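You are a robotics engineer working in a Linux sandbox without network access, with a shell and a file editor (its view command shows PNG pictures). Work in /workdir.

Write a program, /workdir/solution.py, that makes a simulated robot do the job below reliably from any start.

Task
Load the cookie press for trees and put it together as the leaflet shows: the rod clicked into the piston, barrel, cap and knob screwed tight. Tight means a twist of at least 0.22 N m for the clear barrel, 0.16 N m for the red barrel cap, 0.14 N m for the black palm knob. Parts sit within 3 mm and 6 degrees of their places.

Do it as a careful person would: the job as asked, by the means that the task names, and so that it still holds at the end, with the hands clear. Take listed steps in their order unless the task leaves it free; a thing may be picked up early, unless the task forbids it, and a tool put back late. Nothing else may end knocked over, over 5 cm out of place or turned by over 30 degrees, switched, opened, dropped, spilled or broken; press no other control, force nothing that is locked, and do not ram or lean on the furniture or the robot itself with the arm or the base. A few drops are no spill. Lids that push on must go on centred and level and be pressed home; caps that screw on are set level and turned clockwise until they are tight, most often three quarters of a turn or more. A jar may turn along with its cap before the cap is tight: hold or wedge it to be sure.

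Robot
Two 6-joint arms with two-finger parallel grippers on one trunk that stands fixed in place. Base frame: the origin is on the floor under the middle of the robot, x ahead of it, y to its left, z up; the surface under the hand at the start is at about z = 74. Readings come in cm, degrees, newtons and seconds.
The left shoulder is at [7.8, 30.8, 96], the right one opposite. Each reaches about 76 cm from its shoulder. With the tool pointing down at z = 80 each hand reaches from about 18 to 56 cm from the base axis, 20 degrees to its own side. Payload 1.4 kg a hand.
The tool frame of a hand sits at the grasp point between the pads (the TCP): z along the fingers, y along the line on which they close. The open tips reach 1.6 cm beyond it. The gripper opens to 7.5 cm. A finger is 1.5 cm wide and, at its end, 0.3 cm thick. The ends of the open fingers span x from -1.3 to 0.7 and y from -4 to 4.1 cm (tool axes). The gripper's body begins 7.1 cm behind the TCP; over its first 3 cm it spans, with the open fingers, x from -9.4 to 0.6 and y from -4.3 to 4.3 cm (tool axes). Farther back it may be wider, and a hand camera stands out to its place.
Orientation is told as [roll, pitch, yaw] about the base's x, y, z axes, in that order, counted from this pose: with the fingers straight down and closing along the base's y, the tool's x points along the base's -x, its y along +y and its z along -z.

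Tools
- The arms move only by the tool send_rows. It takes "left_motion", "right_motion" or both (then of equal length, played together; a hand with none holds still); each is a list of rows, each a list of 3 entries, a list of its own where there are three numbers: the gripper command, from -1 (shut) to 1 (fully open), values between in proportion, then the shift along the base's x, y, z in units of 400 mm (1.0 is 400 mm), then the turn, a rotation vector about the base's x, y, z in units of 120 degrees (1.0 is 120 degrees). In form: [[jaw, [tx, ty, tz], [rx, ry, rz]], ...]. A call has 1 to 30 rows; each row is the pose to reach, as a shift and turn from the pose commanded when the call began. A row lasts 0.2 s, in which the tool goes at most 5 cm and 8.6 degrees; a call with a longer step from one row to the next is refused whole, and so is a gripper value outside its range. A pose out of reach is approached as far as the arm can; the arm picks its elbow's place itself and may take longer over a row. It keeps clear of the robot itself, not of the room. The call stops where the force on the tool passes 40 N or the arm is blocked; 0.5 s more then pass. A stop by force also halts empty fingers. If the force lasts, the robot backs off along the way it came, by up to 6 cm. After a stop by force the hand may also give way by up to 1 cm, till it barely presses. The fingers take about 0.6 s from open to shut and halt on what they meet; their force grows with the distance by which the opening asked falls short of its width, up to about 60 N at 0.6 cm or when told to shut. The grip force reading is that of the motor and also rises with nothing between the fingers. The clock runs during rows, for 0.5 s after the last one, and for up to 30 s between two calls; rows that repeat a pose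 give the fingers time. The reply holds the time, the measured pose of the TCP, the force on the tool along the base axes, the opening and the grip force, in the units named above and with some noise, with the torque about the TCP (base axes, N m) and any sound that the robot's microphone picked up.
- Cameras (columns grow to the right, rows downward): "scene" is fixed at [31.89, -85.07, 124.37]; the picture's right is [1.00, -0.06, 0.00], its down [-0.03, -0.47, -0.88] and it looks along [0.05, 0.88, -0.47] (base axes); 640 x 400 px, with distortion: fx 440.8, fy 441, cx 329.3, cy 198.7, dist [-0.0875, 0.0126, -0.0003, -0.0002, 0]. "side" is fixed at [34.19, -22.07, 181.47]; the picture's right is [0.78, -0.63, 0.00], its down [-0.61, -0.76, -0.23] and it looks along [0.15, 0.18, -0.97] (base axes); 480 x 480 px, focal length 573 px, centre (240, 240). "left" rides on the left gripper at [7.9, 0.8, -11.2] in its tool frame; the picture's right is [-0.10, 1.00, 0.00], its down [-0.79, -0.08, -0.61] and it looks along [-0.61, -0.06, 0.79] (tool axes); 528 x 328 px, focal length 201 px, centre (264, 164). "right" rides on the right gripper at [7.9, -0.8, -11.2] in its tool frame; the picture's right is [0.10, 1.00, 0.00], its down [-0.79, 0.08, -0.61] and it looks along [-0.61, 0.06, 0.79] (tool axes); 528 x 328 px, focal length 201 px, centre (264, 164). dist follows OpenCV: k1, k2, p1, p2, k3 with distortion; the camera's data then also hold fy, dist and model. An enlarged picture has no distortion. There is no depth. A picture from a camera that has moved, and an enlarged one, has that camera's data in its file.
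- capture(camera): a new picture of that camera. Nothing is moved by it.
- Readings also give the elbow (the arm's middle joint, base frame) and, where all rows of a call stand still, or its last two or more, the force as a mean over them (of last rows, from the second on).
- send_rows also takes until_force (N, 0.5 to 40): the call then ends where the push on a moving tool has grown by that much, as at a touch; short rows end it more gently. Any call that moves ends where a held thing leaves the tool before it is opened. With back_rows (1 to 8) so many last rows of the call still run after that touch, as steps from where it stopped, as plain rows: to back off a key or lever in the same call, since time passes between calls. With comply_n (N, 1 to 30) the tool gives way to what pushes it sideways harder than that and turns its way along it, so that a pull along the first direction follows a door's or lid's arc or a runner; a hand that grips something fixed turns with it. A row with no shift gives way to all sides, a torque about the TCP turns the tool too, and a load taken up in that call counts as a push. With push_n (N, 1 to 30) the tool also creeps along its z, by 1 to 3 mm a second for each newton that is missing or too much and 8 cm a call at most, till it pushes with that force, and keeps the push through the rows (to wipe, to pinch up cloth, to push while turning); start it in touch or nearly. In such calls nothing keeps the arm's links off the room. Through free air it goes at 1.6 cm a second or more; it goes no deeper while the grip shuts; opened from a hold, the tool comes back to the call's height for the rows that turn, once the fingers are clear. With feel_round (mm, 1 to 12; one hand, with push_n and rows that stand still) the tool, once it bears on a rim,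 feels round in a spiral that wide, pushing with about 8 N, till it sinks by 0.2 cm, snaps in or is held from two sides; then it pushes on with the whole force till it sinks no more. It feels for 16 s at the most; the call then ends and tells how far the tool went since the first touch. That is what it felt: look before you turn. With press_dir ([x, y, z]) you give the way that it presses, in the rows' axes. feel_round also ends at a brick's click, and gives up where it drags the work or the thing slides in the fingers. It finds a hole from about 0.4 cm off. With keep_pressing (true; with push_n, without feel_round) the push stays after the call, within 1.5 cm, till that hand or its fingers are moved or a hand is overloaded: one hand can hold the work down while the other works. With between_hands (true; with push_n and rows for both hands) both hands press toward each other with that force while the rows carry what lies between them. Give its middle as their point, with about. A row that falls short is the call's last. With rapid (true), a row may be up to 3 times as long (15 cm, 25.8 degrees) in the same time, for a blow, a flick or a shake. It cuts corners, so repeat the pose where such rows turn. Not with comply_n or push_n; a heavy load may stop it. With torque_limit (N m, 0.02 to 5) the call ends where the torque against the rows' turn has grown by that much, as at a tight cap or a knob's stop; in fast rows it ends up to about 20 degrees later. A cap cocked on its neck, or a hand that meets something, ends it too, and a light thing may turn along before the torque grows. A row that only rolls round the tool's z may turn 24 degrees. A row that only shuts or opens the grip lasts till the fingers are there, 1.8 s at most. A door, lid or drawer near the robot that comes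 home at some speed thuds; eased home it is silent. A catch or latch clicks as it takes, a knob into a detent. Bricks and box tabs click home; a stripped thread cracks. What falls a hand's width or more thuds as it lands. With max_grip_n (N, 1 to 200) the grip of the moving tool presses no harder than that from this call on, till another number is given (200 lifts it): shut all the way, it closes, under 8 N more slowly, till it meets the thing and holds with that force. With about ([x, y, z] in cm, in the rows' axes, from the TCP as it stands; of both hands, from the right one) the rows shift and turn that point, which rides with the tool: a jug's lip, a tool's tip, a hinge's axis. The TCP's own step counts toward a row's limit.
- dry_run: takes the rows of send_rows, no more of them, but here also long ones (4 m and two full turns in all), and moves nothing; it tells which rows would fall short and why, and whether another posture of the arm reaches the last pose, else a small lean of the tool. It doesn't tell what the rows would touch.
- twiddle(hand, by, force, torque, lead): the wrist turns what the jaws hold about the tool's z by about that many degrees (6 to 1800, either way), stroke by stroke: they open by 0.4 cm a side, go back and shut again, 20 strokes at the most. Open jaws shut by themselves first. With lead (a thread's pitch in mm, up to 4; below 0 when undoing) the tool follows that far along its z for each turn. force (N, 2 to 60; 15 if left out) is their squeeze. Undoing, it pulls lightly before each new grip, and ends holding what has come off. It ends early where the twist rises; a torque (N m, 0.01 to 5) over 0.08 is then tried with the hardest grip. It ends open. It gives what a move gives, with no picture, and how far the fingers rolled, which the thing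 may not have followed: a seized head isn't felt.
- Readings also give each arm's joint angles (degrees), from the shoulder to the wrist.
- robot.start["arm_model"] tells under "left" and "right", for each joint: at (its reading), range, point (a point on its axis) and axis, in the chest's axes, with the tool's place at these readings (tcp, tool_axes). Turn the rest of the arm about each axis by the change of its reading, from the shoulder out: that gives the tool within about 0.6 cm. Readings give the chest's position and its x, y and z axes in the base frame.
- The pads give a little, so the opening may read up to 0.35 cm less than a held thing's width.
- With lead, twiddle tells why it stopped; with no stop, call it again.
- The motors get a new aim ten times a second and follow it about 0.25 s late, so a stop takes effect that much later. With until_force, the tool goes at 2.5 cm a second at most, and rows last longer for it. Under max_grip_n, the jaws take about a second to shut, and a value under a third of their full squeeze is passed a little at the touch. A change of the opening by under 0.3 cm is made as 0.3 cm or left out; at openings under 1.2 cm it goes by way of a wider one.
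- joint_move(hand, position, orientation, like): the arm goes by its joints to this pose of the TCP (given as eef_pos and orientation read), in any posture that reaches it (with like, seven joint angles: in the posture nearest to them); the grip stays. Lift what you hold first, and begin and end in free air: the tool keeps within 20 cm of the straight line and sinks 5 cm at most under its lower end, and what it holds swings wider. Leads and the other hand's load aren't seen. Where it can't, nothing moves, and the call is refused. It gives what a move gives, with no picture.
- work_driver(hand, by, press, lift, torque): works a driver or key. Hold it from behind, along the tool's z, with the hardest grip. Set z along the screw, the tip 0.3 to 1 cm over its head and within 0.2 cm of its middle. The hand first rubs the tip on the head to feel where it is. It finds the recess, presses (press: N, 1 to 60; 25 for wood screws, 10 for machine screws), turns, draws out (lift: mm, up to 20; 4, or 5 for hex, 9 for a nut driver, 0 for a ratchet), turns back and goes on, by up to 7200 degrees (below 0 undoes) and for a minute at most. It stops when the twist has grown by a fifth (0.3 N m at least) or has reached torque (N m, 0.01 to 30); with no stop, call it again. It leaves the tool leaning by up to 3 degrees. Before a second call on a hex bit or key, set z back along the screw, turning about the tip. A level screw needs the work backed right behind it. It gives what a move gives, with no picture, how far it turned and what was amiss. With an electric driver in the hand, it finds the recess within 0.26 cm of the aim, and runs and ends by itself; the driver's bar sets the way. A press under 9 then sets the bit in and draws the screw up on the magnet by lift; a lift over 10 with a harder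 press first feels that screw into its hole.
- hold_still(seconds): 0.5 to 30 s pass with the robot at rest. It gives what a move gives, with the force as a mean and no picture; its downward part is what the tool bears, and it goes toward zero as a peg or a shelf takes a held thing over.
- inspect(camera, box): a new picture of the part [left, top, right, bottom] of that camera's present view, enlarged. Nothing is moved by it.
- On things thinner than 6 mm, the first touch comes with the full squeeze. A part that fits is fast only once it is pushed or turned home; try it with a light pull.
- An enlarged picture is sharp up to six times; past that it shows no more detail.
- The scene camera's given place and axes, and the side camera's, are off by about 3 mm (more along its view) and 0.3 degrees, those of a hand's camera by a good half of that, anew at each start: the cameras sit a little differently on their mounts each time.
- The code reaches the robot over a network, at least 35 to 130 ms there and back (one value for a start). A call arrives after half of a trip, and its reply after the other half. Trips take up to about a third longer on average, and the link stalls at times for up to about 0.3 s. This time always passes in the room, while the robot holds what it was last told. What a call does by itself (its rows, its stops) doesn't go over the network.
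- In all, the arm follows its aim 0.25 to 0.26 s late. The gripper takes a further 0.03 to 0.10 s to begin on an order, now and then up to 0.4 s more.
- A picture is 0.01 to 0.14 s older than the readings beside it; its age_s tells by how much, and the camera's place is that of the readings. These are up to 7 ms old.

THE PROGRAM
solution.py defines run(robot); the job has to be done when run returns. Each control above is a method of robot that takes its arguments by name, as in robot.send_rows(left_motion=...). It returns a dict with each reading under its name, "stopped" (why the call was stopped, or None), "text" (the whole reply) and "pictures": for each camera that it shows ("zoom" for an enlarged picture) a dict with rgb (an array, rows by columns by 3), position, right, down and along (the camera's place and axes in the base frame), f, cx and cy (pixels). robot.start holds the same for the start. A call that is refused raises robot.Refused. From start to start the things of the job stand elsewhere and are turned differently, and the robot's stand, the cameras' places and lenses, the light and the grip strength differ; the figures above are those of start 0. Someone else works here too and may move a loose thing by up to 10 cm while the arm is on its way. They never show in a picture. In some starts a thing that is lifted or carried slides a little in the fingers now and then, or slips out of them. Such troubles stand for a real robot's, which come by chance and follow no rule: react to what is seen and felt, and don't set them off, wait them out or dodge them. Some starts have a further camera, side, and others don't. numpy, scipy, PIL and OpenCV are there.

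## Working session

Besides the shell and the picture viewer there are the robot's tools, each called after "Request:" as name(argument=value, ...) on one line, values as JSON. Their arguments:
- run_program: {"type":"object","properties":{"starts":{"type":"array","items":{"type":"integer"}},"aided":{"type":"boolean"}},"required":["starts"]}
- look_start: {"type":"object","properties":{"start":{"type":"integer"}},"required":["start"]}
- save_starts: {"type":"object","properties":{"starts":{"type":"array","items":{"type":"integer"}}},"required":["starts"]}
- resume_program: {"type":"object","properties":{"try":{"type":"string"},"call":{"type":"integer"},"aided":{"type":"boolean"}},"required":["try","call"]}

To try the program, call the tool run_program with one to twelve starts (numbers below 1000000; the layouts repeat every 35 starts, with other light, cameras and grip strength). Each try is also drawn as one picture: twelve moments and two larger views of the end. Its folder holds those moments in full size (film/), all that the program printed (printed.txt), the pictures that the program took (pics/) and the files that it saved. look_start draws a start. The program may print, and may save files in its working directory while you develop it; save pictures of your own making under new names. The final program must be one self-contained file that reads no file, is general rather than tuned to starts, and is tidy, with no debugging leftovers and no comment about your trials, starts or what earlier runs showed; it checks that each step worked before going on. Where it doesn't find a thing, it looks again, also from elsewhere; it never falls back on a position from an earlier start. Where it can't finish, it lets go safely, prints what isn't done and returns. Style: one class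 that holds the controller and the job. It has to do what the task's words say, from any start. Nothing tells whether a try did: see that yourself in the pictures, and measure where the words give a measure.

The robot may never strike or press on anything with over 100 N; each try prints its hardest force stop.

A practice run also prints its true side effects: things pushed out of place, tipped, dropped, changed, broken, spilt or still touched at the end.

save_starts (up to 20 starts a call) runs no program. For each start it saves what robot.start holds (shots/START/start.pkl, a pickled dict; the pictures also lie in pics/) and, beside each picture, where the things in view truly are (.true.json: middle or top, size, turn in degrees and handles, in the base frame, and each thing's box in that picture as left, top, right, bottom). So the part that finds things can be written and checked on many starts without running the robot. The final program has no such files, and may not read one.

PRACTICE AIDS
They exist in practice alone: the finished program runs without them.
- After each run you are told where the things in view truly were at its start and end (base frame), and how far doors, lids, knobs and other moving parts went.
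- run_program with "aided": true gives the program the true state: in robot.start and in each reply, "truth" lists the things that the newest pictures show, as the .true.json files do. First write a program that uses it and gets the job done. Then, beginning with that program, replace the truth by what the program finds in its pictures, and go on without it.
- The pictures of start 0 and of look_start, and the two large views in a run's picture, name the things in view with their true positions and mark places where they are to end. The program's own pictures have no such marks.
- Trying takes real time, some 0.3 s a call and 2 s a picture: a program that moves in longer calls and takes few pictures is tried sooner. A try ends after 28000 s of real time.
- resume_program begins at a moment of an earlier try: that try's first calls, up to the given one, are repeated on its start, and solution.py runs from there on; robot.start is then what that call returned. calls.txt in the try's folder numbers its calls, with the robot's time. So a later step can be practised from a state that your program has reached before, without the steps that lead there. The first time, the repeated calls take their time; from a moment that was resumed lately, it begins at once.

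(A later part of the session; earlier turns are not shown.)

```bash
cd /workdir && ./lg runs/032_start7 1 250 | awk '/^#230/{f=1} f' | grep -E "TIGHTEN|j-1.00|YAWS|TROUBLE|REGRIP|FORGET" | grep -v STALE | cut -c1-200 | head -50; echo; for s in 9 13 16 21; do echo "== $s"; ./lg runs/032_start$s 1 160 | awk '/^TIGHTEN barrel/{f=1} /^TIGHTENED barrel/{print; f=0} f' | grep -v STALE| sed -e 's/ j-1.00//'; done
```

```text
#230 t299 send l n3 j-1.00 d[ 0.17  0.47 -1.95]  p [30.6, -4.33, 84.46] F [-0.4, -2.0, 2.3] T [-0.07, 0.05, -0.03] w 5.07 g 54.6 stopped in row 3 (left hand): the arm was blocked; the commanded pose i
TIGHTENED barrel False
REGRIP barrel left 1
#237 t307 send l n2 j-1.00 d[0. 0. 0.] {'max_grip_n': 60} p [30.03, -4.14, 84.79] F [1.4, -0.4, 1.2] T [-0.05, -0.03, 0.01] w 4.98 g 53.8  
  YAWS barrel y89.0 z75.5 xy[29.6, -4.8]| ring y168.0 z74.0 xy[29.6, -4.8]| est h 1.45
TIGHTEN barrel
#238 t309 send l n6 j-1.00 d[ 0.85  0.44 -6.47]  p [30.22, -4.02, 84.49] F [-0.8, -2.2, 23.9] T [0.41, -0.22, 0.01] w 4.98 g 53.8  
#239 t310 send l n4 j-1.00 d[-0.31  0.89 -2.57]  p [30.07, -3.81, 83.98] F [-3.4, 0.1, 29.4] T [0.21, -0.4, 0.0] w 4.98 g 53.6  
#240 t312 send l n3 j-1.00 d[-0.57  0.9  -1.76]  p [29.6, -3.37, 84.67] F [-1.2, 1.0, 3.9] T [-0.02, 0.04, -0.01] w 4.98 g 53.3 stopped in row 3 (left hand): the force on the tool passed its limit at 
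TIGHTENED barrel False
REGRIP barrel left 54
#247 t319 send l n2 j-1.00 d[0. 0. 0.] {'max_grip_n': 60} p [29.47, -2.95, 84.68] F [0.0, -0.6, 0.1] T [0.01, -0.01, 0.0] w 5.04 g 53.9  
  YAWS barrel y89.0 z75.5 xy[28.9, -3.7]| ring y168.0 z74.0 xy[28.9, -3.7]| est h 1.46
TIGHTEN barrel
#248 t321 send l n6 j-1.00 d[ 0.66  1.3  -6.38]  p [29.55, -3.04, 84.44] F [-1.9, 2.3, 21.5] T [-0.42, -0.15, 0.02] w 5.04 g 53.3  
#249 t322 send l n4 j-1.00 d[ 0.11  0.63 -2.52]  p [29.47, -2.9, 83.97] F [-3.8, 3.0, 30.1] T [-0.69, -0.12, 0.01] w 5.04 g 54.0  
#250 t323 send l n3 j-1.00 d[ 0.02  0.48 -1.85]  p [29.3, -2.79, 83.51] F [-2.4, 3.7, 34.7] T [-0.75, -0.03, 0.01] w 5.1 g 53.5  
#251 t325 send l n4 j-1.00 d[ 0.08 -0.89 -0.54]  p [29.52, -3.06, 82.26] F [-2.1, 3.9, 32.5] T [-0.75, 0.05, 0.1] w 4.98 g 49.6  
#252 t326 send l n5 j-1.00 d[ 0.   -0.68 -1.41]  p [28.74, -2.41, 83.16] F [-1.1, 1.9, 5.8] T [-0.01, 0.0, 0.05] w 4.98 g 49.9 stopped in row 5 (left hand): the arm was blocked; the commanded pose is 
TIGHTENED barrel False
REGRIP barrel left 107
#260 t334 send l n2 j-1.00 d[0. 0. 0.] {'max_grip_n': 60} p [28.22, -1.95, 84.61] F [0.0, 0.2, 0.3] T [-0.01, 0.01, 0.03] w 4.98 g 53.7  
  YAWS barrel y83.0 z75.5 xy[27.7, -2.8]| ring y164.0 z74.0 xy[27.7, -2.8]| est h 1.53
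TIGHTEN barrel
#261 t336 send l n6 j-1.00 d[-0.03  2.91 -5.94]  p [28.58, -1.95, 84.48] F [-3.9, 3.2, 22.5] T [-0.33, -0.26, 0.05] w 4.98 g 53.9  
#262 t337 send l n4 j-1.00 d[ 0.16  1.24 -2.09]  p [28.61, -1.8, 83.97] F [-3.3, 2.7, 30.0] T [-0.47, -0.32, 0.09] w 4.98 g 54.0  
#263 t339 send l n3 j-1.00 d[ 0.44  0.32 -1.76]  p [28.05, -2.06, 84.87] F [-0.9, -0.9, 3.7] T [-0.07, 0.01, -0.01] w 4.98 g 53.6 stopped in row 3 (left hand): the arm was blocked; the commanded pose 
TIGHTENED barrel False
REGRIP barrel left 1
#271 t348 send l n2 j-1.00 d[0. 0. 0.] {'max_grip_n': 60} p [27.06, -1.62, 84.63] F [0.6, 0.1, 0.0] T [0.01, 0.03, -0.01] w 5.04 g 53.6  
  YAWS barrel y79.0 z75.5 xy[26.6, -2.4]| ring y160.0 z74.0 xy[26.7, -2.4]| est h 1.57
TIGHTEN barrel
#272 t350 send l n6 j-1.00 d[ 0.73  0.27 -5.85]  p [27.22, -1.58, 84.36] F [-1.7, -0.7, 24.7] T [0.27, -0.24, 0.02] w 5.04 g 53.9  
#273 t351 send l n4 j-1.00 d[-0.09  0.63 -2.25]  p [27.16, -1.38, 83.86] F [-3.6, -0.5, 31.3] T [0.2, -0.45, 0.0] w 5.07 g 54.0  
#274 t353 send l n3 j-1.00 d[-0.28  0.76 -1.6 ]  p [27.1, -1.28, 83.04] F [-4.7, 0.0, 34.4] T [0.21, -0.56, 0.06] w 5.07 g 53.8  
#275 t354 send l n5 j-1.00 d[-0.53  0.35 -0.62]  p [27.22, -1.29, 81.48] F [-4.7, 0.9, 31.2] T [0.2, -0.64, 0.01] w 5.04 g 53.6  
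#276 t356 send l n5 j-1.00 d[-0.28  0.42 -1.39]  p [27.22, -0.89, 80.69] F [-5.1, 1.8, 35.9] T [-0.04, -0.89, 0.09] w 5.01 g 51.8  
#277 t357 send l n4 j-1.00 d[ 0.02  0.3  -0.68]  p [26.77, -0.24, 81.5] F [-0.7, 0.6, 3.1] T [0.02, -0.01, 0.03] w 5.01 g 52.3 stopped in row 3 (left hand): the force on the tool passed its limit at 4
TIGHTENED barrel False
TROUBLE the barrel does not get tight | screw_down:1851 < screw_on:1874
FORGET barrel lose
FORGET ring lose
FORGET ring lose
FORGET ring lose
FORGET ring lose
FORGET ring lose
FORGET barrel lose
TROUBLE the barrel has been moved | take:1434 < take:95 < fetch:1551 < fetch:117 < insert:1625 < set_on_thread:1821 < screw_on:1860
FORGET barrel lose
FORGET barrel lose

== 9
TIGHTEN barrel
#223 t297 send l n6 d[-0.23  1.75 -5.26]  p [35.67, 2.93, 84.73] F [1.2, -0.3, 19.8] T [0.15, 0.13, -0.02] w 5.04 g 49.7  
#224 t298 send l n4 d[-0.24  0.94 -2.38]  p [35.55, 3.09, 84.53] F [0.0, -0.3, 29.2] T [0.0, 0.06, 0.06] w 5.04 g 49.4  
#225 t300 send l n3 d[-0.29  0.68 -1.47]  p [35.41, 3.16, 84.02] F [-1.9, -0.1, 32.9] T [-0.02, -0.11, 0.02] w 5.04 g 50.0  
#226 t301 send l n4 d[ 0.06 -0.54 -0.47]  p [35.46, 3.12, 83.53] F [-2.7, 1.0, 31.4] T [-0.16, -0.16, 0.08] w 5.04 g 50.0  
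#227 t303 send l n4 d[ 0.01 -0.51 -0.53]  p [35.55, 3.12, 82.75] F [-3.4, 1.8, 31.1] T [-0.08, -0.23, 0.16] w 5.06 g 49.9  
#228 t305 send l n4 d[ 0.03 -0.42 -0.83]  p [35.55, 2.99, 81.83] F [-0.2, 0.6, 31.1] T [-0.01, -0.12, 0.17] w 4.99 g 49.2  
#229 t306 send l n5 d[-0.3  -0.34 -0.9 ]  p [35.56, 2.97, 81.69] F [-1.4, 0.0, 33.9] T [0.1, -0.26, 0.31] w 4.99 g 48.8  
#230 t308 send l n4 d[-0.22 -0.26 -0.14]  p [35.7, 2.95, 81.62] F [-0.3, 0.8, 34.5] T [0.02, -0.08, 0.33] w 4.99 g 47.7  
#231 t310 send l n4 d[-0.19 -0.2  -0.09]  p [35.8, 2.92, 81.51] F [-1.9, 1.7, 33.2] T [-0.07, -0.23, 0.32] w 4.99 g 49.0  
TIGHTENED barrel True
== 13
TIGHTEN barrel
#205 t271 send r n5 d[-2.11 -0.31 -3.61]  p [28.83, -7.92, 84.59] F [-1.5, -1.2, 20.2] T [0.09, -0.31, 0.0] w 5.04 g 56.5  
#206 t272 send r n3 d[-1.1  -0.2  -1.62]  p [28.65, -8.07, 84.39] F [-0.5, 0.4, 27.1] T [-0.06, -0.23, 0.0] w 5.04 g 56.6  
#207 t273 send r n3 d[-0.68 -0.21 -1.  ]  p [28.47, -8.12, 84.03] F [-0.2, -0.2, 32.3] T [-0.09, -0.17, 0.01] w 5.03 g 56.6  
#208 t275 send r n4 d[ 0.57  0.24 -0.36]  p [28.53, -8.17, 83.96] F [-0.6, -1.5, 33.2] T [0.17, -0.03, 0.14] w 5.03 g 57.1  
#209 t276 send r n4 d[ 0.52 -0.01 -0.07]  p [28.53, -8.21, 83.89] F [-0.2, -1.2, 33.6] T [0.01, -0.07, 0.28] w 5.04 g 56.8  
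#210 t277 send r n4 d[ 0.45 -0.03 -0.07]  p [28.53, -8.21, 83.8] F [1.8, 0.8, 34.4] T [-0.01, 0.21, 0.27] w 5.04 g 57.1  
#211 t279 send r n4 d[ 0.34 -0.13 -0.08]  p [28.51, -8.23, 83.69] F [-0.3, -0.6, 33.2] T [-0.06, 0.04, 0.31] w 5.04 g 57.0  
TIGHTENED barrel True
== 16
TIGHTEN barrel
#266 t317 send l n5 d[-0.55  2.14 -4.52]  p [29.64, 1.02, 84.75] F [-2.7, 1.1, 17.8] T [-0.34, -0.1, 0.02] w 5.02 g 55.2  
#267 t318 send l n4 d[-0.17  1.05 -2.11]  p [29.41, 1.16, 84.46] F [0.2, 1.6, 27.5] T [-0.46, 0.06, 0.04] w 5.02 g 54.8  
#268 t320 send l n3 d[-0.31  0.73 -1.34]  p [29.22, 1.2, 84.02] F [-1.2, 1.1, 30.8] T [-0.5, 0.01, 0.01] w 5.02 g 54.7  
#269 t321 send l n4 d[ 0.05 -0.7  -0.44]  p [29.19, 1.14, 83.96] F [0.4, 1.7, 33.8] T [-0.21, 0.28, 0.02] w 5.02 g 54.7  
#270 t322 send l n4 d[-0.16 -0.5  -0.04]  p [29.18, 1.09, 83.92] F [-0.8, 0.9, 33.2] T [-0.2, 0.2, 0.02] w 5.02 g 54.6  
#271 t324 send l n4 d[-0.24 -0.44 -0.02]  p [29.15, 1.05, 83.88] F [0.8, -0.3, 33.7] T [0.05, 0.35, 0.19] w 5.02 g 55.0  
#272 t325 send l n4 d[-0.28 -0.32 -0.02]  p [29.19, 0.84, 83.84] F [1.4, -1.0, 33.9] T [0.15, 0.17, 0.24] w 5.02 g 54.7  
#273 t327 send l n4 d[-0.42 -0.25 -0.02]  p [29.16, 0.62, 83.8] F [0.9, -1.0, 34.6] T [0.11, 0.26, 0.22] w 5.02 g 54.6  
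#274 t328 send l n4 d[-0.47 -0.22 -0.03]  p [28.96, 0.33, 83.79] F [1.7, -1.8, 34.9] T [0.13, 0.47, 0.26] w 5.02 g 54.4  
#275 t329 send l n4 d[-0.7  -0.09  0.05]  p [28.75, 0.03, 83.75] F [1.1, -0.6, 33.9] T [0.02, 0.11, 0.3] w 5.02 g 54.6  
#276 t331 send l n4 d[-0.69 -0.    0.02]  p [28.48, -0.23, 83.72] F [1.7, -2.9, 34.0] T [0.43, 0.38, 0.25] w 5.02 g 54.9  
TIGHTENED barrel True
== 21
TIGHTEN barrel
#246 t296 send l n5 d[-0.57  2.05 -4.47]  p [32.77, 5.25, 84.18] F [0.2, -0.4, 18.6] T [-0.36, -0.03, -0.01] w 5.04 g 56.1  
#247 t297 send l n4 d[-0.34  0.99 -2.06]  p [32.63, 5.4, 83.91] F [-1.1, 0.2, 27.0] T [-0.51, -0.02, -0.01] w 5.04 g 56.1  
#248 t298 send l n3 d[-0.31  0.71 -1.29]  p [32.53, 5.55, 83.51] F [0.2, 0.3, 31.3] T [-0.11, 0.1, 0.02] w 5.04 g 56.0  
#249 t300 send l n4 d[ 0.2  -0.55 -0.39]  p [32.48, 5.47, 83.45] F [-1.2, -0.3, 34.2] T [0.09, -0.09, 0.02] w 5.04 g 55.5  
#250 t301 send l n4 d[-0.05 -0.55 -0.06]  p [32.42, 5.45, 83.4] F [-2.9, 1.9, 33.3] T [-0.22, -0.25, 0.08] w 5.04 g 55.9  
#251 t302 send l n4 d[-0.18 -0.45 -0.02]  p [32.34, 5.41, 83.4] F [-1.8, 1.2, 34.1] T [-0.07, -0.29, 0.21] w 5.04 g 56.2  
#252 t304 send l n4 d[-0.34 -0.26  0.06]  p [32.32, 5.44, 83.36] F [-1.6, 0.6, 33.1] T [0.05, -0.2, 0.3] w 5.04 g 55.8  
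#253 t305 send l n4 d[-0.28 -0.14  0.01]  p [32.32, 5.45, 83.29] F [-0.9, -0.5, 33.2] T [0.02, 0.04, 0.31] w 5.02 g 55.3  
#254 t306 send l n4 d[-0.32 -0.16 -0.04]  p [32.32, 5.46, 83.24] F [-0.8, -2.5, 33.6] T [0.16, -0.04, 0.31] w 5.02 g 55.3  
TIGHTENED barrel True
```

```bash
cd /workdir && ./lg runs/032_start29 1 250 | awk '/^STEP 7/{f=1} f' | grep -E "TIGHTEN|j-1.00|YAWS|TROUBLE|REGRIP|FORGET|STEP" | grep -v STALE | sed -e 's/ j-1.00//' | cut -c1-200 | awk '/^REGRIP/{c++} c>=3' | head -60; echo; for s in 9 13 16 21; do echo "== $s"; ./lg runs/032_start$s 1 160 | awk '/^TIGHTEN cap/{f=1} /^TIGHTENED cap/{print; f=0} f' | grep -v STALE| sed -e 's/ j-1.00//'; done
```

```text
REGRIP cap right -8
#416 t494 send r n4 d[1.11 2.84 3.46]  p [29.78, 3.43, 87.66] F [0.2, -0.3, 0.0] T [-0.05, 0.01, 0.03] w 5.79 g 55.7  
#423 t503 send r n2 d[0. 0. 0.] {'max_grip_n': 60} p [29.39, 4.18, 86.67] F [0.4, 1.1, 0.0] T [-0.04, 0.01, -0.03] w 5.85 g 55.6  
  YAWS cap y-166.0 z84.8 xy[30.2, 2.9]| barrel y-165.0 z75.5 xy[30.2, 2.9]| est h 9.29
#424 t507 send r n18 d[-0.59 -3.6  -3.26]  p [29.82, 3.36, 87.12] F [2.5, 2.0, 10.2] T [-0.21, 0.23, 0.01] w 5.85 g 56.2  
REGRIP cap right -8
#425 t508 send r n4 d[1.27 3.   3.53]  p [29.94, 3.5, 87.36] F [-1.3, -1.1, -0.4] T [0.07, 0.02, -0.03] w 5.85 g 56.1  
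#434 t519 send r n2 d[0. 0. 0.] {'max_grip_n': 60} p [29.8, 4.0, 86.66] F [2.8, 2.7, -1.3] T [0.13, -0.05, -0.01] w 5.84 g 55.5  
  YAWS cap y81.0 z84.7 xy[30.4, 2.6]| barrel y-173.0 z75.5 xy[30.4, 2.6]| est h 9.23
#435 t524 send r n19 d[-0.28 -2.9  -3.67]  p [29.95, 3.19, 87.03] F [1.1, 1.6, 10.3] T [-0.11, 0.17, 0.04] w 5.84 g 55.7  
REGRIP cap right -8
#436 t525 send r n4 d[1.13 2.89 3.47]  p [30.03, 3.34, 87.27] F [-0.6, -0.9, -0.3] T [-0.08, 0.04, -0.03] w 5.84 g 55.8  
#442 t532 send r n2 d[0. 0. 0.] {'max_grip_n': 60} p [30.07, 4.38, 86.86] F [-7.6, -9.2, -0.7] T [0.19, -0.22, -0.04] w 5.79 g 56.2  
  YAWS cap y-32.0 z84.7 xy[30.6, 2.9]| barrel y-174.0 z75.5 xy[30.6, 2.9]| est h 9.17
#443 t536 send r n18 d[-0.61 -4.1  -2.83]  p [30.34, 3.11, 87.31] F [2.2, 2.8, 9.3] T [-0.08, 0.13, 0.06] w 5.79 g 56.1  
REGRIP cap right -8
#444 t538 send r n4 d[1.26 3.19 3.52]  p [30.3, 3.17, 87.55] F [-2.8, -1.3, -1.0] T [-0.02, 0.01, 0.06] w 5.79 g 55.9  
#452 t548 send r n2 d[0. 0. 0.] {'max_grip_n': 60} p [30.13, 4.0, 86.49] F [-0.2, -0.2, 1.0] T [0.13, 0.01, -0.03] w 5.79 g 56.0  
  YAWS cap y-144.0 z84.6 xy[30.6, 2.6]| barrel y-177.0 z75.5 xy[30.6, 2.6]| est h 9.12
#453 t552 send r n18 d[-0.46 -3.26 -3.46]  p [30.28, 3.01, 86.84] F [1.4, 3.0, 9.7] T [-0.18, 0.08, 0.03] w 5.79 g 56.1  
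REGRIP cap right -8
#454 t553 send r n4 d[1.22 2.94 3.43]  p [30.3, 3.22, 87.1] F [2.7, 0.9, -0.3] T [-0.07, 0.06, 0.05] w 5.79 g 55.8  
#463 t564 send r n2 d[0. 0. 0.] {'max_grip_n': 60} p [30.24, 4.2, 86.68] F [1.3, 2.5, 0.3] T [0.03, 0.01, 0.01] w 5.84 g 55.6  
  YAWS cap y103.0 z84.5 xy[30.7, 2.7]| barrel y-178.0 z75.5 xy[30.7, 2.8]| est h 9.07
#464 t569 send r n18 d[-0.37 -3.57 -3.42]  p [30.4, 3.0, 87.06] F [1.4, 1.9, 10.9] T [-0.15, 0.16, 0.02] w 5.84 g 56.1  
REGRIP cap right -8
#465 t570 send r n4 d[1.17 3.06 3.46]  p [30.46, 3.2, 87.3] F [-0.3, -0.6, 0.7] T [-0.03, 0.03, 0.03] w 5.84 g 56.3  
#475 t582 send r n2 d[0. 0. 0.] {'max_grip_n': 60} p [30.32, 4.04, 86.77] F [-1.0, -2.0, 0.5] T [0.23, -0.14, -0.03] w 5.82 g 56.0  
  YAWS cap y-10.0 z84.5 xy[30.7, 2.5]| barrel y178.0 z75.5 xy[30.7, 2.5]| est h 9.00
#476 t586 send r n18 d[-0.39 -3.1  -3.68]  p [30.54, 3.05, 87.12] F [1.5, 2.6, 11.4] T [-0.18, 0.19, 0.04] w 5.82 g 56.2  
REGRIP cap right -8
#477 t587 send r n4 d[1.19 2.79 3.47]  p [30.65, 3.25, 87.4] F [1.4, 0.2, 0.7] T [-0.05, 0.03, 0.06] w 5.82 g 55.9  
#487 t599 send r n2 d[0. 0. 0.] {'max_grip_n': 60} p [30.31, 3.99, 86.65] F [1.6, 2.1, 0.2] T [0.19, -0.17, 0.01] w 5.79 g 56.5  
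  YAWS cap y-123.0 z84.4 xy[30.8, 2.5]| barrel y177.0 z75.5 xy[30.8, 2.4]| est h 8.94
#488 t604 send r n19 d[-0.43 -3.01 -3.98]  p [30.58, 3.13, 87.0] F [1.9, 1.1, 10.6] T [-0.1, 0.28, 0.07] w 5.79 g 56.3  
REGRIP cap right -29
#489 t605 send r n4 d[1.26 2.62 3.49]  p [30.7, 3.2, 87.28] F [-0.5, -1.0, -0.3] T [0.0, 0.12, -0.04] w 5.79 g 56.0  
#495 t612 send r n2 d[0. 0. 0.] {'max_grip_n': 60} p [30.77, 3.92, 86.49] F [-2.6, -1.8, 1.3] T [0.03, -0.04, -0.05] w 5.79 g 56.4  
  YAWS cap y124.0 z84.4 xy[31.2, 2.6]| barrel y173.0 z75.5 xy[31.2, 2.6]| est h 8.86
#496 t615 send r n12 d[-0.36 -3.27 -3.25]  p [30.83, 2.99, 86.69] F [1.0, 1.8, 11.5] T [-0.05, 0.28, 0.04] w 5.79 g 56.3  
REGRIP cap right -14
#497 t616 send r n4 d[0.3  2.01 3.36]  p [30.66, 3.01, 86.98] F [0.5, 0.4, 0.5] T [0.03, 0.12, 0.03] w 5.79 g 55.9  
#503 t624 send r n2 d[0. 0. 0.] {'max_grip_n': 60} p [30.61, 3.59, 86.29] F [2.1, 2.4, -0.1] T [-0.07, -0.01, 0.0] w 5.84 g 55.8  
  YAWS cap y55.0 z84.3 xy[31.2, 2.2]| barrel y167.0 z75.5 xy[31.2, 2.2]| est h 8.84
TIGHTEN cap
#504 t625 send r n6 d[ 1.27  0.16 -5.96]  p [30.68, 3.5, 85.92] F [2.5, 2.8, 20.8] T [-0.42, 0.29, 0.01] w 5.84 g 55.8  
#505 t627 send r n4 d[ 0.15 -0.4  -2.51]  p [30.75, 3.53, 85.7] F [1.1, 4.1, 26.1] T [-0.57, 0.11, 0.01] w 5.84 g 55.6  
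#506 t628 send r n4 d[-0.05 -1.05  0.  ]  p [30.79, 3.43, 85.66] F [1.6, 3.1, 26.0] T [-0.53, 0.25, 0.22] w 5.82 g 55.4  
#507 t629 send r n4 d[-0.35 -0.97  0.17]  p [30.88, 2.91, 85.72] F [1.3, 2.2, 27.3] T [-0.27, 0.51, 0.13] w 5.82 g 55.8  
#508 t631 send r n4 d[-0.45 -1.3   0.33]  p [30.76, 2.33, 85.8] F [1.9, 1.1, 27.5] T [-0.01, 0.61, 0.08] w 5.82 g 55.3  
#509 t632 send r n4 d[-0.63 -1.21  0.33]  p [30.44, 1.82, 85.9] F [2.8, 1.2, 29.5] T [-0.01, 0.69, 0.2] w 5.82 g 55.7  
#510 t634 send r n4 d[-0.85 -1.13  0.32]  p [30.06, 1.31, 85.99] F [2.7, 0.2, 27.8] T [0.13, 0.61, 0.15] w 5.82 g 55.9  
#511 t635 send r n4 d[-1.02 -1.07  0.31]  p [29.52, 0.84, 86.05] F [2.0, -1.6, 26.5] T [0.11, 0.45, 0.1] w 5.82 g 55.2  
#512 t636 send r n4 d[-1.23 -0.99  0.27]  p [28.98, 0.44, 86.05] F [3.0, -0.1, 28.3] T [0.11, 0.36, 0.09] w 5.82 g 54.7  
#513 t638 send r n4 d[-1.27 -0.88  0.18]  p [28.27, 0.05, 85.98] F [0.5, -3.0, 27.7] T [0.19, 0.27, 0.15] w 5.82 g 55.2  
#514 t639 send r n4 d[-1.25 -0.58  0.14]  p [27.7, -0.12, 86.03] F [2.5, -1.7, 28.3] T [0.2, 0.26, 0.04] w 5.82 g 55.4  
TIGHTENED cap False
REGRIP cap right -9
#515 t640 send r n1 d[0. 0. 0.]  p [27.7, -0.12, 86.03] F [1.7, -2.2, 28.2] T [0.23, 0.24, 0.06] w 5.82 g 55.4  
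#516 t641 send r n5 d[2.6  5.32 5.94]  p [28.09, 0.12, 87.0] F [0.5, -0.7, 2.9] T [0.05, 0.02, -0.04] w 5.82 g 55.5  

== 9
TIGHTEN cap
#548 t709 send r n6 d[ 1.03 -1.92 -6.18]  p [36.12, 1.65, 86.17] F [2.1, 2.7, 18.9] T [-0.2, 0.3, 0.04] w 5.83 g 50.2  
#549 t710 send r n4 d[ 0.36 -1.03 -2.71]  p [36.21, 1.57, 86.0] F [-0.6, 0.4, 25.6] T [0.06, 0.11, -0.06] w 5.83 g 49.7  
#550 t712 send r n4 d[-0.89 -1.22 -0.03]  p [36.02, 1.37, 85.8] F [0.0, 0.6, 26.8] T [0.17, 0.09, 0.19] w 5.83 g 49.8  
#551 t713 send r n4 d[-1.15 -0.96  0.06]  p [35.97, 1.17, 85.72] F [1.9, 3.0, 26.4] T [0.03, 0.21, 0.25] w 5.83 g 49.4  
#552 t715 send r n4 d[-1.18 -1.02  0.11]  p [35.84, 0.91, 85.56] F [1.6, -0.2, 25.8] T [0.1, 0.18, 0.22] w 5.83 g 49.5  
#553 t716 send r n4 d[-1.29 -0.94  0.04]  p [35.5, 0.64, 85.33] F [1.7, -0.3, 26.1] T [0.06, 0.38, 0.25] w 5.83 g 49.6  
TIGHTENED cap True
== 13
TIGHTEN cap
#415 t537 send r n5 d[-1.14  1.63 -4.38]  p [28.75, -7.32, 86.52] F [0.7, 2.4, 18.2] T [-0.12, 0.03, -0.03] w 5.84 g 57.2  
#416 t538 send r n3 d[-0.58  0.73 -1.83]  p [28.76, -7.34, 86.39] F [-1.2, -0.4, 25.0] T [-0.15, -0.34, -0.02] w 5.84 g 57.5  
#417 t540 send r n4 d[ 1.07  0.2  -0.24]  p [28.87, -7.39, 86.3] F [-0.3, 0.6, 27.0] T [-0.32, -0.08, 0.24] w 5.84 g 56.6  
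#418 t541 send r n4 d[ 0.89  0.09 -0.18]  p [28.99, -7.46, 86.24] F [1.2, 2.0, 27.3] T [-0.44, -0.07, 0.3] w 5.84 g 56.8  
#419 t542 send r n4 d[ 0.8  -0.16 -0.09]  p [29.14, -7.62, 86.15] F [-0.8, -0.8, 26.0] T [-0.13, -0.2, 0.26] w 5.84 g 56.6  
#420 t544 send r n4 d[ 0.73 -0.42 -0.09]  p [29.29, -7.81, 86.06] F [-0.6, -2.4, 25.4] T [0.11, -0.01, 0.36] w 5.84 g 57.6  
TIGHTENED cap True
== 16
TIGHTEN cap
#507 t608 send l n6 d[ 1.59  0.97 -5.31]  p [29.79, -0.25, 86.22] F [0.0, 0.5, 16.6] T [-0.29, -0.02, -0.01] w 5.85 g 54.4  
#508 t609 send l n4 d[ 0.76  0.51 -2.45]  p [29.73, -0.34, 86.06] F [-2.0, 1.0, 24.6] T [-0.55, -0.01, 0.06] w 5.85 g 55.2  
#509 t611 send l n4 d[ 0.12 -1.24 -0.3 ]  p [29.81, -0.42, 86.01] F [-1.1, 2.2, 25.2] T [-0.44, 0.23, 0.12] w 5.85 g 55.0  
#510 t612 send l n4 d[ 0.09 -0.96 -0.15]  p [29.88, -0.68, 85.95] F [0.7, 2.1, 25.3] T [-0.29, 0.35, 0.22] w 5.85 g 55.0  
#511 t613 send l n4 d[-0.21 -0.95 -0.12]  p [29.89, -0.9, 85.91] F [4.0, -2.8, 26.6] T [0.37, 0.38, 0.17] w 5.85 g 54.8  
#512 t615 send l n4 d[-0.44 -0.75 -0.04]  p [29.75, -1.15, 85.86] F [0.0, -0.6, 26.5] T [0.35, 0.31, 0.22] w 5.85 g 55.1  
#513 t616 send l n4 d[-0.76 -0.5   0.04]  p [29.45, -1.42, 85.81] F [1.7, -2.0, 28.0] T [0.32, 0.43, 0.12] w 5.85 g 54.7  
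#514 t618 send l n4 d[-1.03 -0.39  0.06]  p [29.04, -1.68, 85.78] F [0.8, -0.8, 25.5] T [0.11, 0.16, 0.19] w 5.85 g 54.5  
#515 t619 send l n4 d[-1.12 -0.17  0.1 ]  p [28.67, -1.81, 85.8] F [1.3, -2.2, 25.5] T [0.43, 0.06, 0.19] w 5.85 g 55.1  
#516 t620 send l n4 d[-1.14  0.14  0.19]  p [28.21, -1.92, 85.75] F [1.4, -2.3, 25.1] T [0.38, 0.27, 0.19] w 5.85 g 54.5  
#517 t622 send l n4 d[-1.29  0.43  0.16]  p [27.74, -1.93, 85.69] F [-0.7, -1.6, 27.0] T [0.23, -0.15, 0.17] w 5.85 g 55.1  
TIGHTENED cap True
== 21
TIGHTEN cap
#499 t614 send l n6 d[ 1.59  1.3  -5.24]  p [33.61, 5.57, 85.96] F [2.3, -2.3, 18.3] T [-0.07, 0.1, 0.03] w 5.83 g 55.5  
#500 t615 send l n4 d[ 0.72  0.63 -2.33]  p [33.61, 5.56, 85.84] F [-1.4, -0.1, 25.9] T [-0.1, 0.12, 0.02] w 5.83 g 55.7  
#501 t616 send l n4 d[ 0.3  -1.05 -0.25]  p [33.46, 5.32, 85.8] F [-1.0, -0.1, 26.1] T [0.11, 0.2, 0.23] w 5.83 g 55.7  
#502 t618 send l n4 d[-0.07 -0.9  -0.09]  p [33.35, 5.22, 85.75] F [-0.4, 0.6, 25.6] T [0.08, 0.17, 0.2] w 5.83 g 56.3  
#503 t619 send l n4 d[-0.18 -0.74 -0.07]  p [33.2, 5.14, 85.7] F [-2.9, 2.1, 25.7] T [-0.13, 0.01, 0.37] w 5.81 g 55.9  
#504 t620 send l n4 d[-0.35 -0.67 -0.05]  p [33.05, 5.04, 85.7] F [-0.1, 0.0, 24.9] T [0.08, 0.32, 0.24] w 5.81 g 55.9  
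TIGHTENED cap True
```

```bash
cd /workdir && ./lg runs/032_start9 1 200 | awk '/^STEP 2/{f=1} /^STEP 3/{f=0} f' | grep -E "^#|disc|TROUBLE|TAKE" | head -44; echo; ./lg runs/032_start7 1 200 | awk '/does not get tight/{f=1} f' | grep -E "^#|barrel|ring|TROUBLE|TAKE" | head -40
```

```text
STEP 2 lay the tree disc into the ring t60 wall 2
  @52 scene disc sup 0.83 sur 3 m1.0 sh1.0 disc c[43.73 20.99 76.31] tilt 0.1 true [44.0, 21.0, 76.3] tilt 0 yaw -90.0
FETCH disc
TAKE disc left merit 9.5 tool z [-0. -0. -1.]
#53 t63 send l n2 j0.87 d[0. 0. 0.]  p [35.33, 2.57, 80.24] F [0.8, 0.5, -0.1] T [0.01, 0.0, -0.02] w 7.01 g 0.1  
#54 t65 send l n7 j0.87 d[ 8.37 18.39  2.85]  p [43.65, 21.12, 83.2] F [4.2, -1.7, 0.3] T [0.07, 0.04, 0.0] w 7.01 g 0.1  
  @55 left  disc sup 0.91 sur 11 m1.0 sh1.0 disc c[43.68 20.96 76.3 ] tilt 0.1 true [44.0, 21.0, 76.3] tilt 0 yaw -90.0
  @56 left  disc sup 0.72 sur 1 m1.0 sh1.0 disc c[43.77 20.96 76.29] tilt 0.1 true [44.0, 21.0, 76.3] tilt 0 yaw -90.0
  @57 scene disc sup 0.92 sur 8 m1.0 sh1.0 disc c[43.77 20.94 76.31] tilt 0.1 true [44.0, 21.0, 76.3] tilt 0 yaw -90.0
#58 t68 send l n4 j0.87 d[ 0.45  0.11 -3.97]  p [44.26, 21.02, 79.68] F [-4.3, 0.9, 0.9] T [0.01, -0.01, 0.02] w 7.01 g 0.1  
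  @59 left  disc sup 0.74 sur 2 m1.0 sh1.0 disc c[43.78 20.95 76.31] tilt 0.1 true [44.0, 21.0, 76.3] tilt 0 yaw -90.0
#60 t70 send l n5 j0.87 d[-0.19  0.26 -1.72]  p [44.19, 21.12, 78.01] F [1.1, 0.0, 0.5] T [0.03, 0.04, -0.01] w 7.01 g 0.0  
#61 t71 send l n2 j0.87 d[-0.12  0.11 -0.02]  p [43.91, 21.26, 77.87] F [-5.2, 0.2, 1.3] T [-0.02, -0.03, 0.01] w 7.01 g 0.0  
#62 t72 send l n2 j0.87 d[ 0.16 -0.03  0.12]  p [44.05, 21.29, 77.8] F [-1.3, 0.1, 0.0] T [0.03, -0.01, 0.02] w 7.01 g 0.1  
#63 t73 send l n2 j0.87 d[ 0.01 -0.07  0.2 ]  p [44.03, 21.18, 77.86] F [3.7, -1.3, -1.4] T [-0.06, 0.02, -0.01] w 7.01 g 0.1  
#64 t74 send l n2 j0.87 d[0.03 0.04 0.14]  p [43.96, 21.3, 77.9] F [0.2, -0.7, -0.4] T [0.01, 0.02, 0.0] w 7.01 g 0.0  
#65 t75 send l n2 j0.87 d[ 0.1  -0.08  0.1 ]  p [44.02, 21.26, 78.0] F [0.8, -0.8, -0.4] T [-0.01, 0.02, 0.01] w 7.01 g 0.0  
#66 t80 send l n2 j-1.00 d[0. 0. 0.] {'max_grip_n': 20} p [44.21, 21.19, 78.35] F [-1.2, -0.8, -0.6] T [0.01, -0.02, -0.02] w 0.0 g 28.8  
TROUBLE the left hand shut to 0.0 cm instead of 5.0 | clasp:1417 < take:1445 < take:95 < fetch:1551 < fetch:117 < insert:1625 < drop_in:1651
#67 t81 send l n2 j-0.33 d[0. 0. 0.]  p [44.22, 21.18, 78.35] F [0.1, -0.7, -1.1] T [0.01, -0.02, -0.03] w 2.5 g 0.0  
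#68 t82 send l n3 j-0.33 d[-0.01 -0.    2.05]  p [44.04, 21.26, 79.95] F [-0.8, 0.9, 0.1] T [0.0, -0.03, 0.02] w 2.5 g 0.1  
#69 t83 send r n2 j1.00 d[0. 0. 0.]  p [26.11, -37.98, 105.56] F [0.7, -0.7, 0.1] T [0.01, -0.03, -0.03] w 7.49 g 0.1  
  @70 scene disc sup 0.78 sur 2 m1.0 sh0.9 disc c[43.81 20.96 76.31] tilt 0.1 true [44.0, 21.0, 76.3] tilt 0 yaw -90.0
FETCH disc
TAKE disc left merit 9.5 tool z [-0. -0. -1.]
#71 t86 send l n2 j0.87 d[0. 0. 0.]  p [44.16, 21.24, 80.19] F [0.7, 0.5, 0.4] T [0.01, -0.02, 0.0] w 6.98 g 0.0  
#72 t87 send l n3 j0.87 d[-0.09 -0.02  2.81]  p [43.99, 21.19, 82.81] F [-0.1, 0.7, -1.1] T [-0.02, -0.03, 0.01] w 6.98 g 0.0  
  @73 left  disc sup 0.88 sur 8 m1.0 sh1.0 disc c[43.83 20.95 76.3 ] tilt 0.1 true [44.0, 21.0, 76.3] tilt 0 yaw -90.0
  @74 left  disc sup 0.71 sur 1 m1.0 sh1.0 disc c[43.78 20.92 76.3 ] tilt 0.1 true [44.0, 21.0, 76.3] tilt 0 yaw -90.0
  @75 scene disc sup 0.92 sur 2 m1.0 sh1.0 disc c[43.8  20.91 76.3 ] tilt 0.2 true [44.0, 21.0, 76.3] tilt 0 yaw -90.0
#76 t90 send l n4 j0.87 d[ 0.07 -0.05 -3.63]  p [44.33, 21.19, 79.77] F [4.7, -1.1, 0.3] T [0.01, 0.04, 0.0] w 6.98 g 0.0  
  @77 left  disc sup 0.75 sur 0 m1.0 sh1.0 disc c[43.8  20.91 76.3 ] tilt 0.2 true [44.0, 21.0, 76.3] tilt 0 yaw -90.0
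#78 t92 send l n5 j0.87 d[-0.25  0.04 -1.82]  p [43.99, 21.17, 77.89] F [-0.7, 0.0, 0.1] T [-0.03, 0.01, 0.03] w 6.98 g 0.0  
#79 t94 send l n2 j-1.00 d[0. 0. 0.] {'max_grip_n': 20} p [43.93, 21.2, 77.69] F [-1.7, -0.1, 0.1] T [-0.01, 0.01, -0.02] w 4.92 g 19.7  
#80 t96 send l n5 j-1.00 d[-0.01  0.    5.01]  p [43.79, 21.28, 82.44] F [-3.5, 0.5, -0.3] T [0.03, -0.01, -0.02] w 4.92 g 19.4  
  @81 left  disc sup 0.80 sur 1 m1.0 sh0.7 disc c[43.75 21.03 81.01] tilt 1.8 true [43.9, 21.2, 81.1] tilt 0 yaw -90.0
#82 t98 send l n8 j-1.00 d[ -8.55 -18.61  -1.72]  p [35.5, 2.56, 81.12] F [-1.2, 0.1, 1.5] T [0.06, 0.02, 0.0] w 4.92 g 19.2  
  @83 left  disc sup 0.85 sur 1 m1.0 sh0.7 disc c[35.4   1.94 79.66] tilt 1.1 true [35.4, 2.1, 79.8] tilt 2 yaw -120.0
  @85 scene disc sup 0.86 sur 15 m1.0 sh0.6 disc c[35.27  1.92 79.7 ] tilt 1.6 true [35.4, 2.1, 79.8] tilt 2 yaw -120.0
#86 t100 send l n3 j-1.00 d[-0.27  0.04 -1.66]  p [35.08, 2.64, 79.5] F [-0.4, -0.9, 0.2] T [0.02, -0.01, -0.02] w 4.92 g 19.1  
  @87 left  disc sup 0.86 sur 2 m1.0 sh0.7 disc c[34.77  2.05 78.09] tilt 0.3 true [35.0, 2.3, 78.1] tilt 0 yaw -120.0
#89 t102 send l n2 j-1.00 d[ 0.15 -0.13 -0.41]  p [35.17, 2.52, 79.08] F [-1.4, 0.4, 0.5] T [-0.02, -0.02, -0.03] w 4.92 g 19.5  
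  @90 left  disc sup 0.85 sur 1 m1.0 sh0.7 disc c[35.01  2.03 77.54] tilt 0.3 true [35.2, 2.1, 77.6] tilt 0 yaw -120.0
#92 t104 send l n2 j0.53 d[0. 0. 0.]  p [35.24, 2.5, 79.02] F [0.1, -0.2, -0.2] T [-0.02, 0.01, 0.02] w 5.71 g 0.0  

TROUBLE the barrel does not get tight | screw_down:1851 < screw_on:1874
#278 t358 send l n2 j1.00 d[0. 0. 0.]  p [27.2, -0.84, 81.15] F [-0.3, 0.8, 0.6] T [0.05, -0.01, 0.05] w 7.5 g 0.1  
#279 t360 send l n6 j1.00 d[0.02 0.05 8.57]  p [27.24, -0.71, 88.79] F [1.7, -2.2, -0.2] T [0.0, -0.02, 0.01] w 7.5 g 0.0  
#280 t361 send r n2 j1.00 d[0. 0. 0.]  p [25.75, -37.83, 105.48] F [1.4, 0.5, -0.6] T [0.0, -0.03, 0.03] w 7.5 g 0.1  
  @281 left  barrel sup 0.31 sur 5 m0.9 sh0.9 REJECT barrel c[27.18 -2.34 80.65] tilt 0.2 true [25.9, -0.7, 80.5] tilt 0 yaw 69.0
  @282 scene barrel sup 0.34 sur 1 m1.0 sh0.8 REJECT barrel c[27.18 -2.34 80.65] tilt 0.2 true [25.9, -0.7, 80.5] tilt 0 yaw 69.0
FORGET barrel lose
  @283 scene ring sup 0.55 sur 68 m1.0 sh0.9 REJECT ring c[27.16 -2.36 75.39] tilt 0.2 true [25.9, -0.7, 75.3] tilt 0 yaw 152.0
  @284 scene ring sup 0.21 sur 3 m1.0 sh0.9 REJECT ring c[27.16 -2.36 75.38] tilt 0.2 true [25.9, -0.7, 75.3] tilt 0 yaw 152.0
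FORGET ring lose
FETCH barrel
  @289 left  ring sup 0.49 sur 12 m1.0 sh0.9 REJECT ring c[27.16 -2.36 75.38] tilt 0.2 true [25.9, -0.7, 75.3] tilt 0 yaw 152.0
  @291 left  ring sup 0.16 sur 4 m1.0 sh0.8 REJECT ring c[27.16 -2.36 75.38] tilt 0.2 true [25.9, -0.7, 75.3] tilt 0 yaw 152.0
FORGET ring lose
  @296 scene ring sup 0.63 sur 28 m1.0 sh1.0 REJECT ring c[27.16 -2.36 75.38] tilt 0.2 true [25.9, -0.7, 75.3] tilt 0 yaw 152.0
  @297 scene ring sup 0.56 sur 45 m1.0 sh1.0 REJECT ring c[27.16 -2.36 75.38] tilt 0.2 true [25.9, -0.7, 75.3] tilt 0 yaw 152.0
FORGET ring lose
#302 t378 send l n14 j1.00 d[-1.45 37.97 16.8 ]  p [26.08, 37.14, 106.05] F [2.5, 0.4, 3.2] T [-0.02, -0.01, -0.06] w 7.5 g 0.0  
  @303 scene ring sup 0.61 sur 30 m1.0 sh1.0 REJECT ring c[27.16 -2.36 75.38] tilt 0.2 true [25.9, -0.7, 75.3] tilt 0 yaw 152.0
  @304 scene ring sup 0.22 sur 1 m1.0 sh0.9 REJECT ring c[27.16 -2.36 75.38] tilt 0.2 true [25.9, -0.7, 75.3] tilt 0 yaw 152.0
FORGET ring lose
  @308 scene barrel sup 0.68 sur 5 m1.0 sh1.0 barrel c[27.64  3.27 79.  ] tilt 0.2 true [25.9, -0.7, 80.5] tilt 0 yaw 69.0
TAKE barrel left merit 9.9 tool z [ 0.43 -0.56 -0.71]
#309 t383 send l n2 j0.88 d[0. 0. 0.]  p [26.03, 37.12, 106.09] F [1.1, -0.2, 0.7] T [0.02, -0.03, 0.02] w 7.11 g 0.0  
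#310 t386 send l n15 j0.88 d[  1.7  -33.35 -20.2 ]  p [27.34, 3.7, 86.1] F [-0.2, -0.2, 2.3] T [0.07, 0.04, -0.05] w 7.11 g 0.0  
  @311 left  ring sup 0.69 sur 42 m1.0 sh0.9 REJECT ring c[27.16 -2.36 75.38] tilt 0.2 true [25.9, -0.7, 75.3] tilt 0 yaw 152.0
  @311 left  barrel sup 0.32 sur 11 m0.9 sh0.7 REJECT barrel c[27.64  3.27 79.  ] tilt 0.2 true [25.9, -0.7, 80.5] tilt 0 yaw 69.0
  @312 left  ring sup 0.14 sur 1 m1.0 sh0.8 REJECT ring c[27.16 -2.36 75.38] tilt 0.2 true [25.9, -0.7, 75.3] tilt 0 yaw 152.0
  @313 left  barrel sup 0.15 sur 7 m0.9 sh0.8 REJECT barrel c[27.64  3.27 79.  ] tilt 0.2 true [25.9, -0.7, 80.5] tilt 0 yaw 69.0
FORGET ring lose
FORGET barrel lose
  @316 left  barrel sup 0.57 sur 3 m1.0 sh0.9 barrel c[27.95 -4.63 79.02] tilt 0.1 true [25.9, -0.7, 80.5] tilt 0 yaw 69.0
TROUBLE the barrel has been moved | take:1434 < take:95 < fetch:1551 < fetch:117 < insert:1625 < set_on_thread:1821 < screw_on:1860
#317 t392 send l n2 j0.88 d[ 0.39 -0.62 -0.66]  p [27.91, 3.24, 85.32] F [0.9, -0.7, 0.4] T [0.01, 0.06, 0.03] w 7.11 g 0.1  
#318 t393 send l n2 j0.88 d[ 0.47 -0.57 -0.69]  p [28.42, 2.56, 84.68] F [1.9, -0.6, 0.5] T [0.02, 0.12, 0.0] w 7.11 g 0.1  
#319 t394 send l n2 j0.88 d[ 0.51 -0.68 -0.64]  p [28.99, 1.86, 84.16] F [0.4, 0.2, 1.5] T [0.01, 0.06, -0.02] w 7.11 g 0.1  
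#320 t395 send l n2 j0.88 d[ 0.57 -0.7  -0.52]  p [29.83, 1.03, 83.88] F [-1.1, 0.2, 4.8] T [0.08, 0.17, 0.0] w 7.11 g 0.1  
#321 t396 send l n2 j0.88 d[ 0.84 -0.83 -0.28]  p [30.66, -0.03, 83.93] F [-0.7, 2.6, 4.4] T [0.0, 0.18, -0.07] w 7.11 g 0.2  
#322 t397 send l n3 j0.88 d[ 0.83 -1.06  0.05]  p [31.5, -1.02, 84.06] F [-2.1, 3.8, 4.7] T [0.01, 0.22, -0.02] w 7.11 g 0.1  
#323 t398 send l n2 j1.00 d[0. 0. 0.]  p [31.47, -1.11, 84.13] F [0.4, 1.4, 2.6] T [-0.05, 0.15, -0.08] w 7.5 g 0.0  
```

```bash
cd /workdir && for s in 032_start9 032_start13 032_start16 032_start21 030_start2 030_start8 030_start14; do echo "== $s"; ./lg runs/$s 1 260 | awk '/^TIGHTEN knob/{f=1} /^TIGHTENED knob/{print; f=0} f' | grep "^#" | sed -e 's/.* T \[[^,]*,[^,]*,\([^]]*\)\].*/\1/' | tr '\n' ' '; grep -c "^TIGHTEN knob" runs/$s/log.txt; grep "YAWS knob" runs/$s/log.txt | tail -2 | cut -c1-120; done; cat t9.py; cat ed.py; cat off.py | head -50
```

```text
== 032_start9
 -0.02  0.05  0.05  0.09  0.13  0.21  0.23  0.17 1
  YAWS knob y15.0 z93.8 xy[35.7, 1.1]| rod y-96.0 z83.9 xy[35.7, 1.1]| est h 10.07
  YAWS knob y-129.0 z93.7 xy[35.7, 1.1]| rod y-96.0 z83.9 xy[35.7, 1.1]| est h 10.02
== 032_start13
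 -0.04  0.03  -0.03  0.08  0.05  0.11  0.24  0.25  0.18 1
  YAWS knob y-169.0 z93.7 xy[28.7, -8.7]| rod y-95.0 z83.9 xy[28.7, -8.6]| est h 9.95
  YAWS knob y123.0 z93.7 xy[28.7, -8.7]| rod y-95.0 z83.9 xy[28.7, -8.6]| est h 9.92
== 032_start16
 -0.01  0.07  0.02  0.02  0.03  0.12  0.23  0.23  0.24 1
  YAWS knob y176.0 z93.8 xy[28.6, -0.7]| rod y-149.0 z83.9 xy[28.6, -0.8]| est h 10.08
  YAWS knob y-27.0 z93.7 xy[28.6, -0.7]| rod y-149.0 z83.9 xy[28.6, -0.8]| est h 10.03
== 032_start21
 0.0  0.06  0.07  0.02  0.08  0.11  0.23  0.26  0.2 1
  YAWS knob y-138.0 z93.8 xy[33.0, 5.6]| rod y-136.0 z83.9 xy[33.0, 5.7]| est h 9.90
  YAWS knob y155.0 z93.7 xy[33.0, 5.6]| rod y-136.0 z83.9 xy[33.0, 5.7]| est h 9.86
== 030_start2
 0.01  0.01  0.04  0.12  0.05  0.02  0.03  0.07  0.25  0.28  0.16 2
  YAWS knob y-143.0 z93.7 xy[27.2, -11.9]| rod y-90.0 z83.9 xy[27.2, -11.8]| est h 9.95
  YAWS knob y159.0 z93.7 xy[27.1, -12.0]| rod y-90.0 z83.9 xy[27.2, -11.8]| est h 9.91
== 030_start8
 -0.02  0.02  0.02  0.04  0.07  0.08  0.22  0.21  0.25 1
  YAWS knob y55.0 z93.8 xy[26.4, 3.8]| rod y-78.0 z83.9 xy[26.4, 3.8]| est h 10.06
  YAWS knob y-86.0 z93.7 xy[26.4, 3.8]| rod y-78.0 z83.9 xy[26.4, 3.8]| est h 9.99
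== 030_start14
 0.01  0.03  0.03  0.07  0.06  0.18  0.18  0.3  0.16  0.2 1
  YAWS knob y21.0 z93.8 xy[30.0, -3.8]| rod y-82.0 z83.9 xy[30.1, -3.8]| est h 9.90
  YAWS knob y178.0 z93.7 xy[30.0, -3.8]| rod y-82.0 z83.9 xy[30.1, -3.8]| est h 9.83
from dev import *
import json,glob
class Fake:
    Refused=RuntimeError
    def __init__(s,k):
        s.start=pickle.load(open('/workdir/shots/%d/start.pkl'%k,'rb')); T={}
        for f in glob.glob('/workdir/shots/%d/pics/*.true.json'%k):
            j=json.load(open(f))
            for t in (j if isinstance(j,list) else j['things']): T[t['name']]=t
        s.start['truth']=list(T.values())
def world(k):
    os.makedirs('/tmp/w',exist_ok=True); os.chdir('/tmp/w'); s=Dev(Fake(k)); s.from_truth()
    for c,R in s.hints('rack')[:1] if k!=3 else [(np.array([39,41,74.3]),turn(UP*np.pi/2))]: s.rest('rack',c-.3*UP,R,.1)
    P=np.array([s.pose(n)[0] for n in s.parts()]); s.table[:]=GRID[...,0]>min(P[:,0].min()-5,29)
    for h in HANDS: s.arms[h].angles=joint_readings(s.arms[h],*station(h,*HOME))[0]
    return s
if __name__=='__main__':
  for k in eval(sys.argv[1]):
    s=world(k); out=[]; t=time.time()
    site=s.free_spots('ring',1)[0]
    def how(name,goal):
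        if name not in s.parts(): return name+'?'
        fit=FITS[name]; plan=s.choose(name,s.pose(name),fit.good,[goal])
        if plan: return '' if plan.merit>3.5 else '%s:%s%.1f'%(name,plan.hand[0],plan.merit)
        spots=[(q,3,[]) for q in s.layovers(name) if s.onward(name,q,goal)>-np.inf]
        plan=s.choose(name,s.pose(name),fit.spare,spots[:6])
        return '%s:VIA%s'%(name,plan.hand[0]) if plan else name.upper()+':NONE%s'%s.pose(name)[0][:2].round()
    out.append(how('ring',((site,np.eye(3)),3,[]))); s.rest('ring',site,np.eye(3),.1)
    for name in ('disc','barrel','dough','piston','rod','cap','collar','knob'):
        fit=FITS[name]; depth=fit.seat if fit.rim is None else max(fit.seat,fit.rim-SHAPES[name].height+1)
        out.append(how(name,((s.on_axis(fit.guide,depth),np.eye(3)),fit.entry+2.5-depth,[p for p in s.stack('ring') if p!='rod'])))
        s.join(name,*((THREADS[name].base,THREADS[name].seat) if name in THREADS else (fit.guide,fit.seat)),.05)
        if name in THREADS:
            p=best(p for h in HANDS for p in s.turning_plans(h,name)); out.append('%s%.0f'%(p.hand[0],np.ptp(p.arc)/DEG)+('(%.1f)'%p.merit) if p else name+':NOTURN')
    print(k,site[:2],*[o for o in out if o],flush=True)
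def sub(f,a,b,n=1):
    f='/workdir/src/'+{1:'p1_head',2:'p2_fit',3:'p3_space',4:'p4_core',5:'p5a_route',55:'p5b_find',6:'p6_grasp',7:'p7_job'}[f]+'.py'
    s=open(f).read(); assert s.count(a)>=1,(f,a); assert n!=1 or s.count(a)==1,('many',f,a); open(f,'w').write(s.replace(a,b))
def method(f,name,new):
    import re
    f='/workdir/src/'+{1:'p1_head',2:'p2_fit',3:'p3_space',4:'p4_core',5:'p5a_route',55:'p5b_find',6:'p6_grasp',7:'p7_job'}[f]+'.py'
    s=open(f).read(); m=re.search(r'^( *)def %s\(.*\n(?:(?:\1 .*)?\n)*'%name,s,re.M); assert m,name
    body=m[0]; tail=body[len(body.rstrip('\n')):]
    open(f,'w').write(s[:m.start()]+(new.strip('\n')+tail if new else '')+s[m.end():])
from dev import *
import json
class Fake:
    Refused=RuntimeError
    def __init__(s,k):
        s.start=pickle.load(open(f'/workdir/shots/{k}/start.pkl','rb')); T={}
        for c in ('left','right','scene','side'):
            for t in json.load(open(f'/workdir/shots/{k}/pics/000_{c}.true.json'))['things']: T[t['name']]=t
        s.start['truth']=list(T.values())
def calibrated(k):
    os.makedirs('/tmp/o',exist_ok=True); os.chdir('/tmp/o')
    s=Dev(Fake(k)); s.overlays=False; s.from_truth(); ok={}
    for c in ('scene','side','left','right'):
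        v=s.frames[c+' camera'].view; v.camera=c+' camera'
        for rep in range(2):
            for n in ('cap','coaster','star','heart','dough','disc','piston','holder','knob','ring','barrel','collar'):
                if n in s.frames and not ok.get((c,n)): ok[c,n]=s.measure(v,n)
        v.pose=s.pose(v.camera)
    return s,ok
if __name__=='__main__':
    out={}
    for k in range(35):
        s,ok=calibrated(k)
        out[k]=dict(ok=ok,poses={n:s.pose(n) for n in s.frames},hands={h:s.pose(h) for h in HANDS})
        print(k,[sum(v for (c,n),v in ok.items() if c==cc) for cc in ('scene','side','left','right')],flush=True)
    pickle.dump(out,open('/workdir/offcal.pkl','wb'))
```

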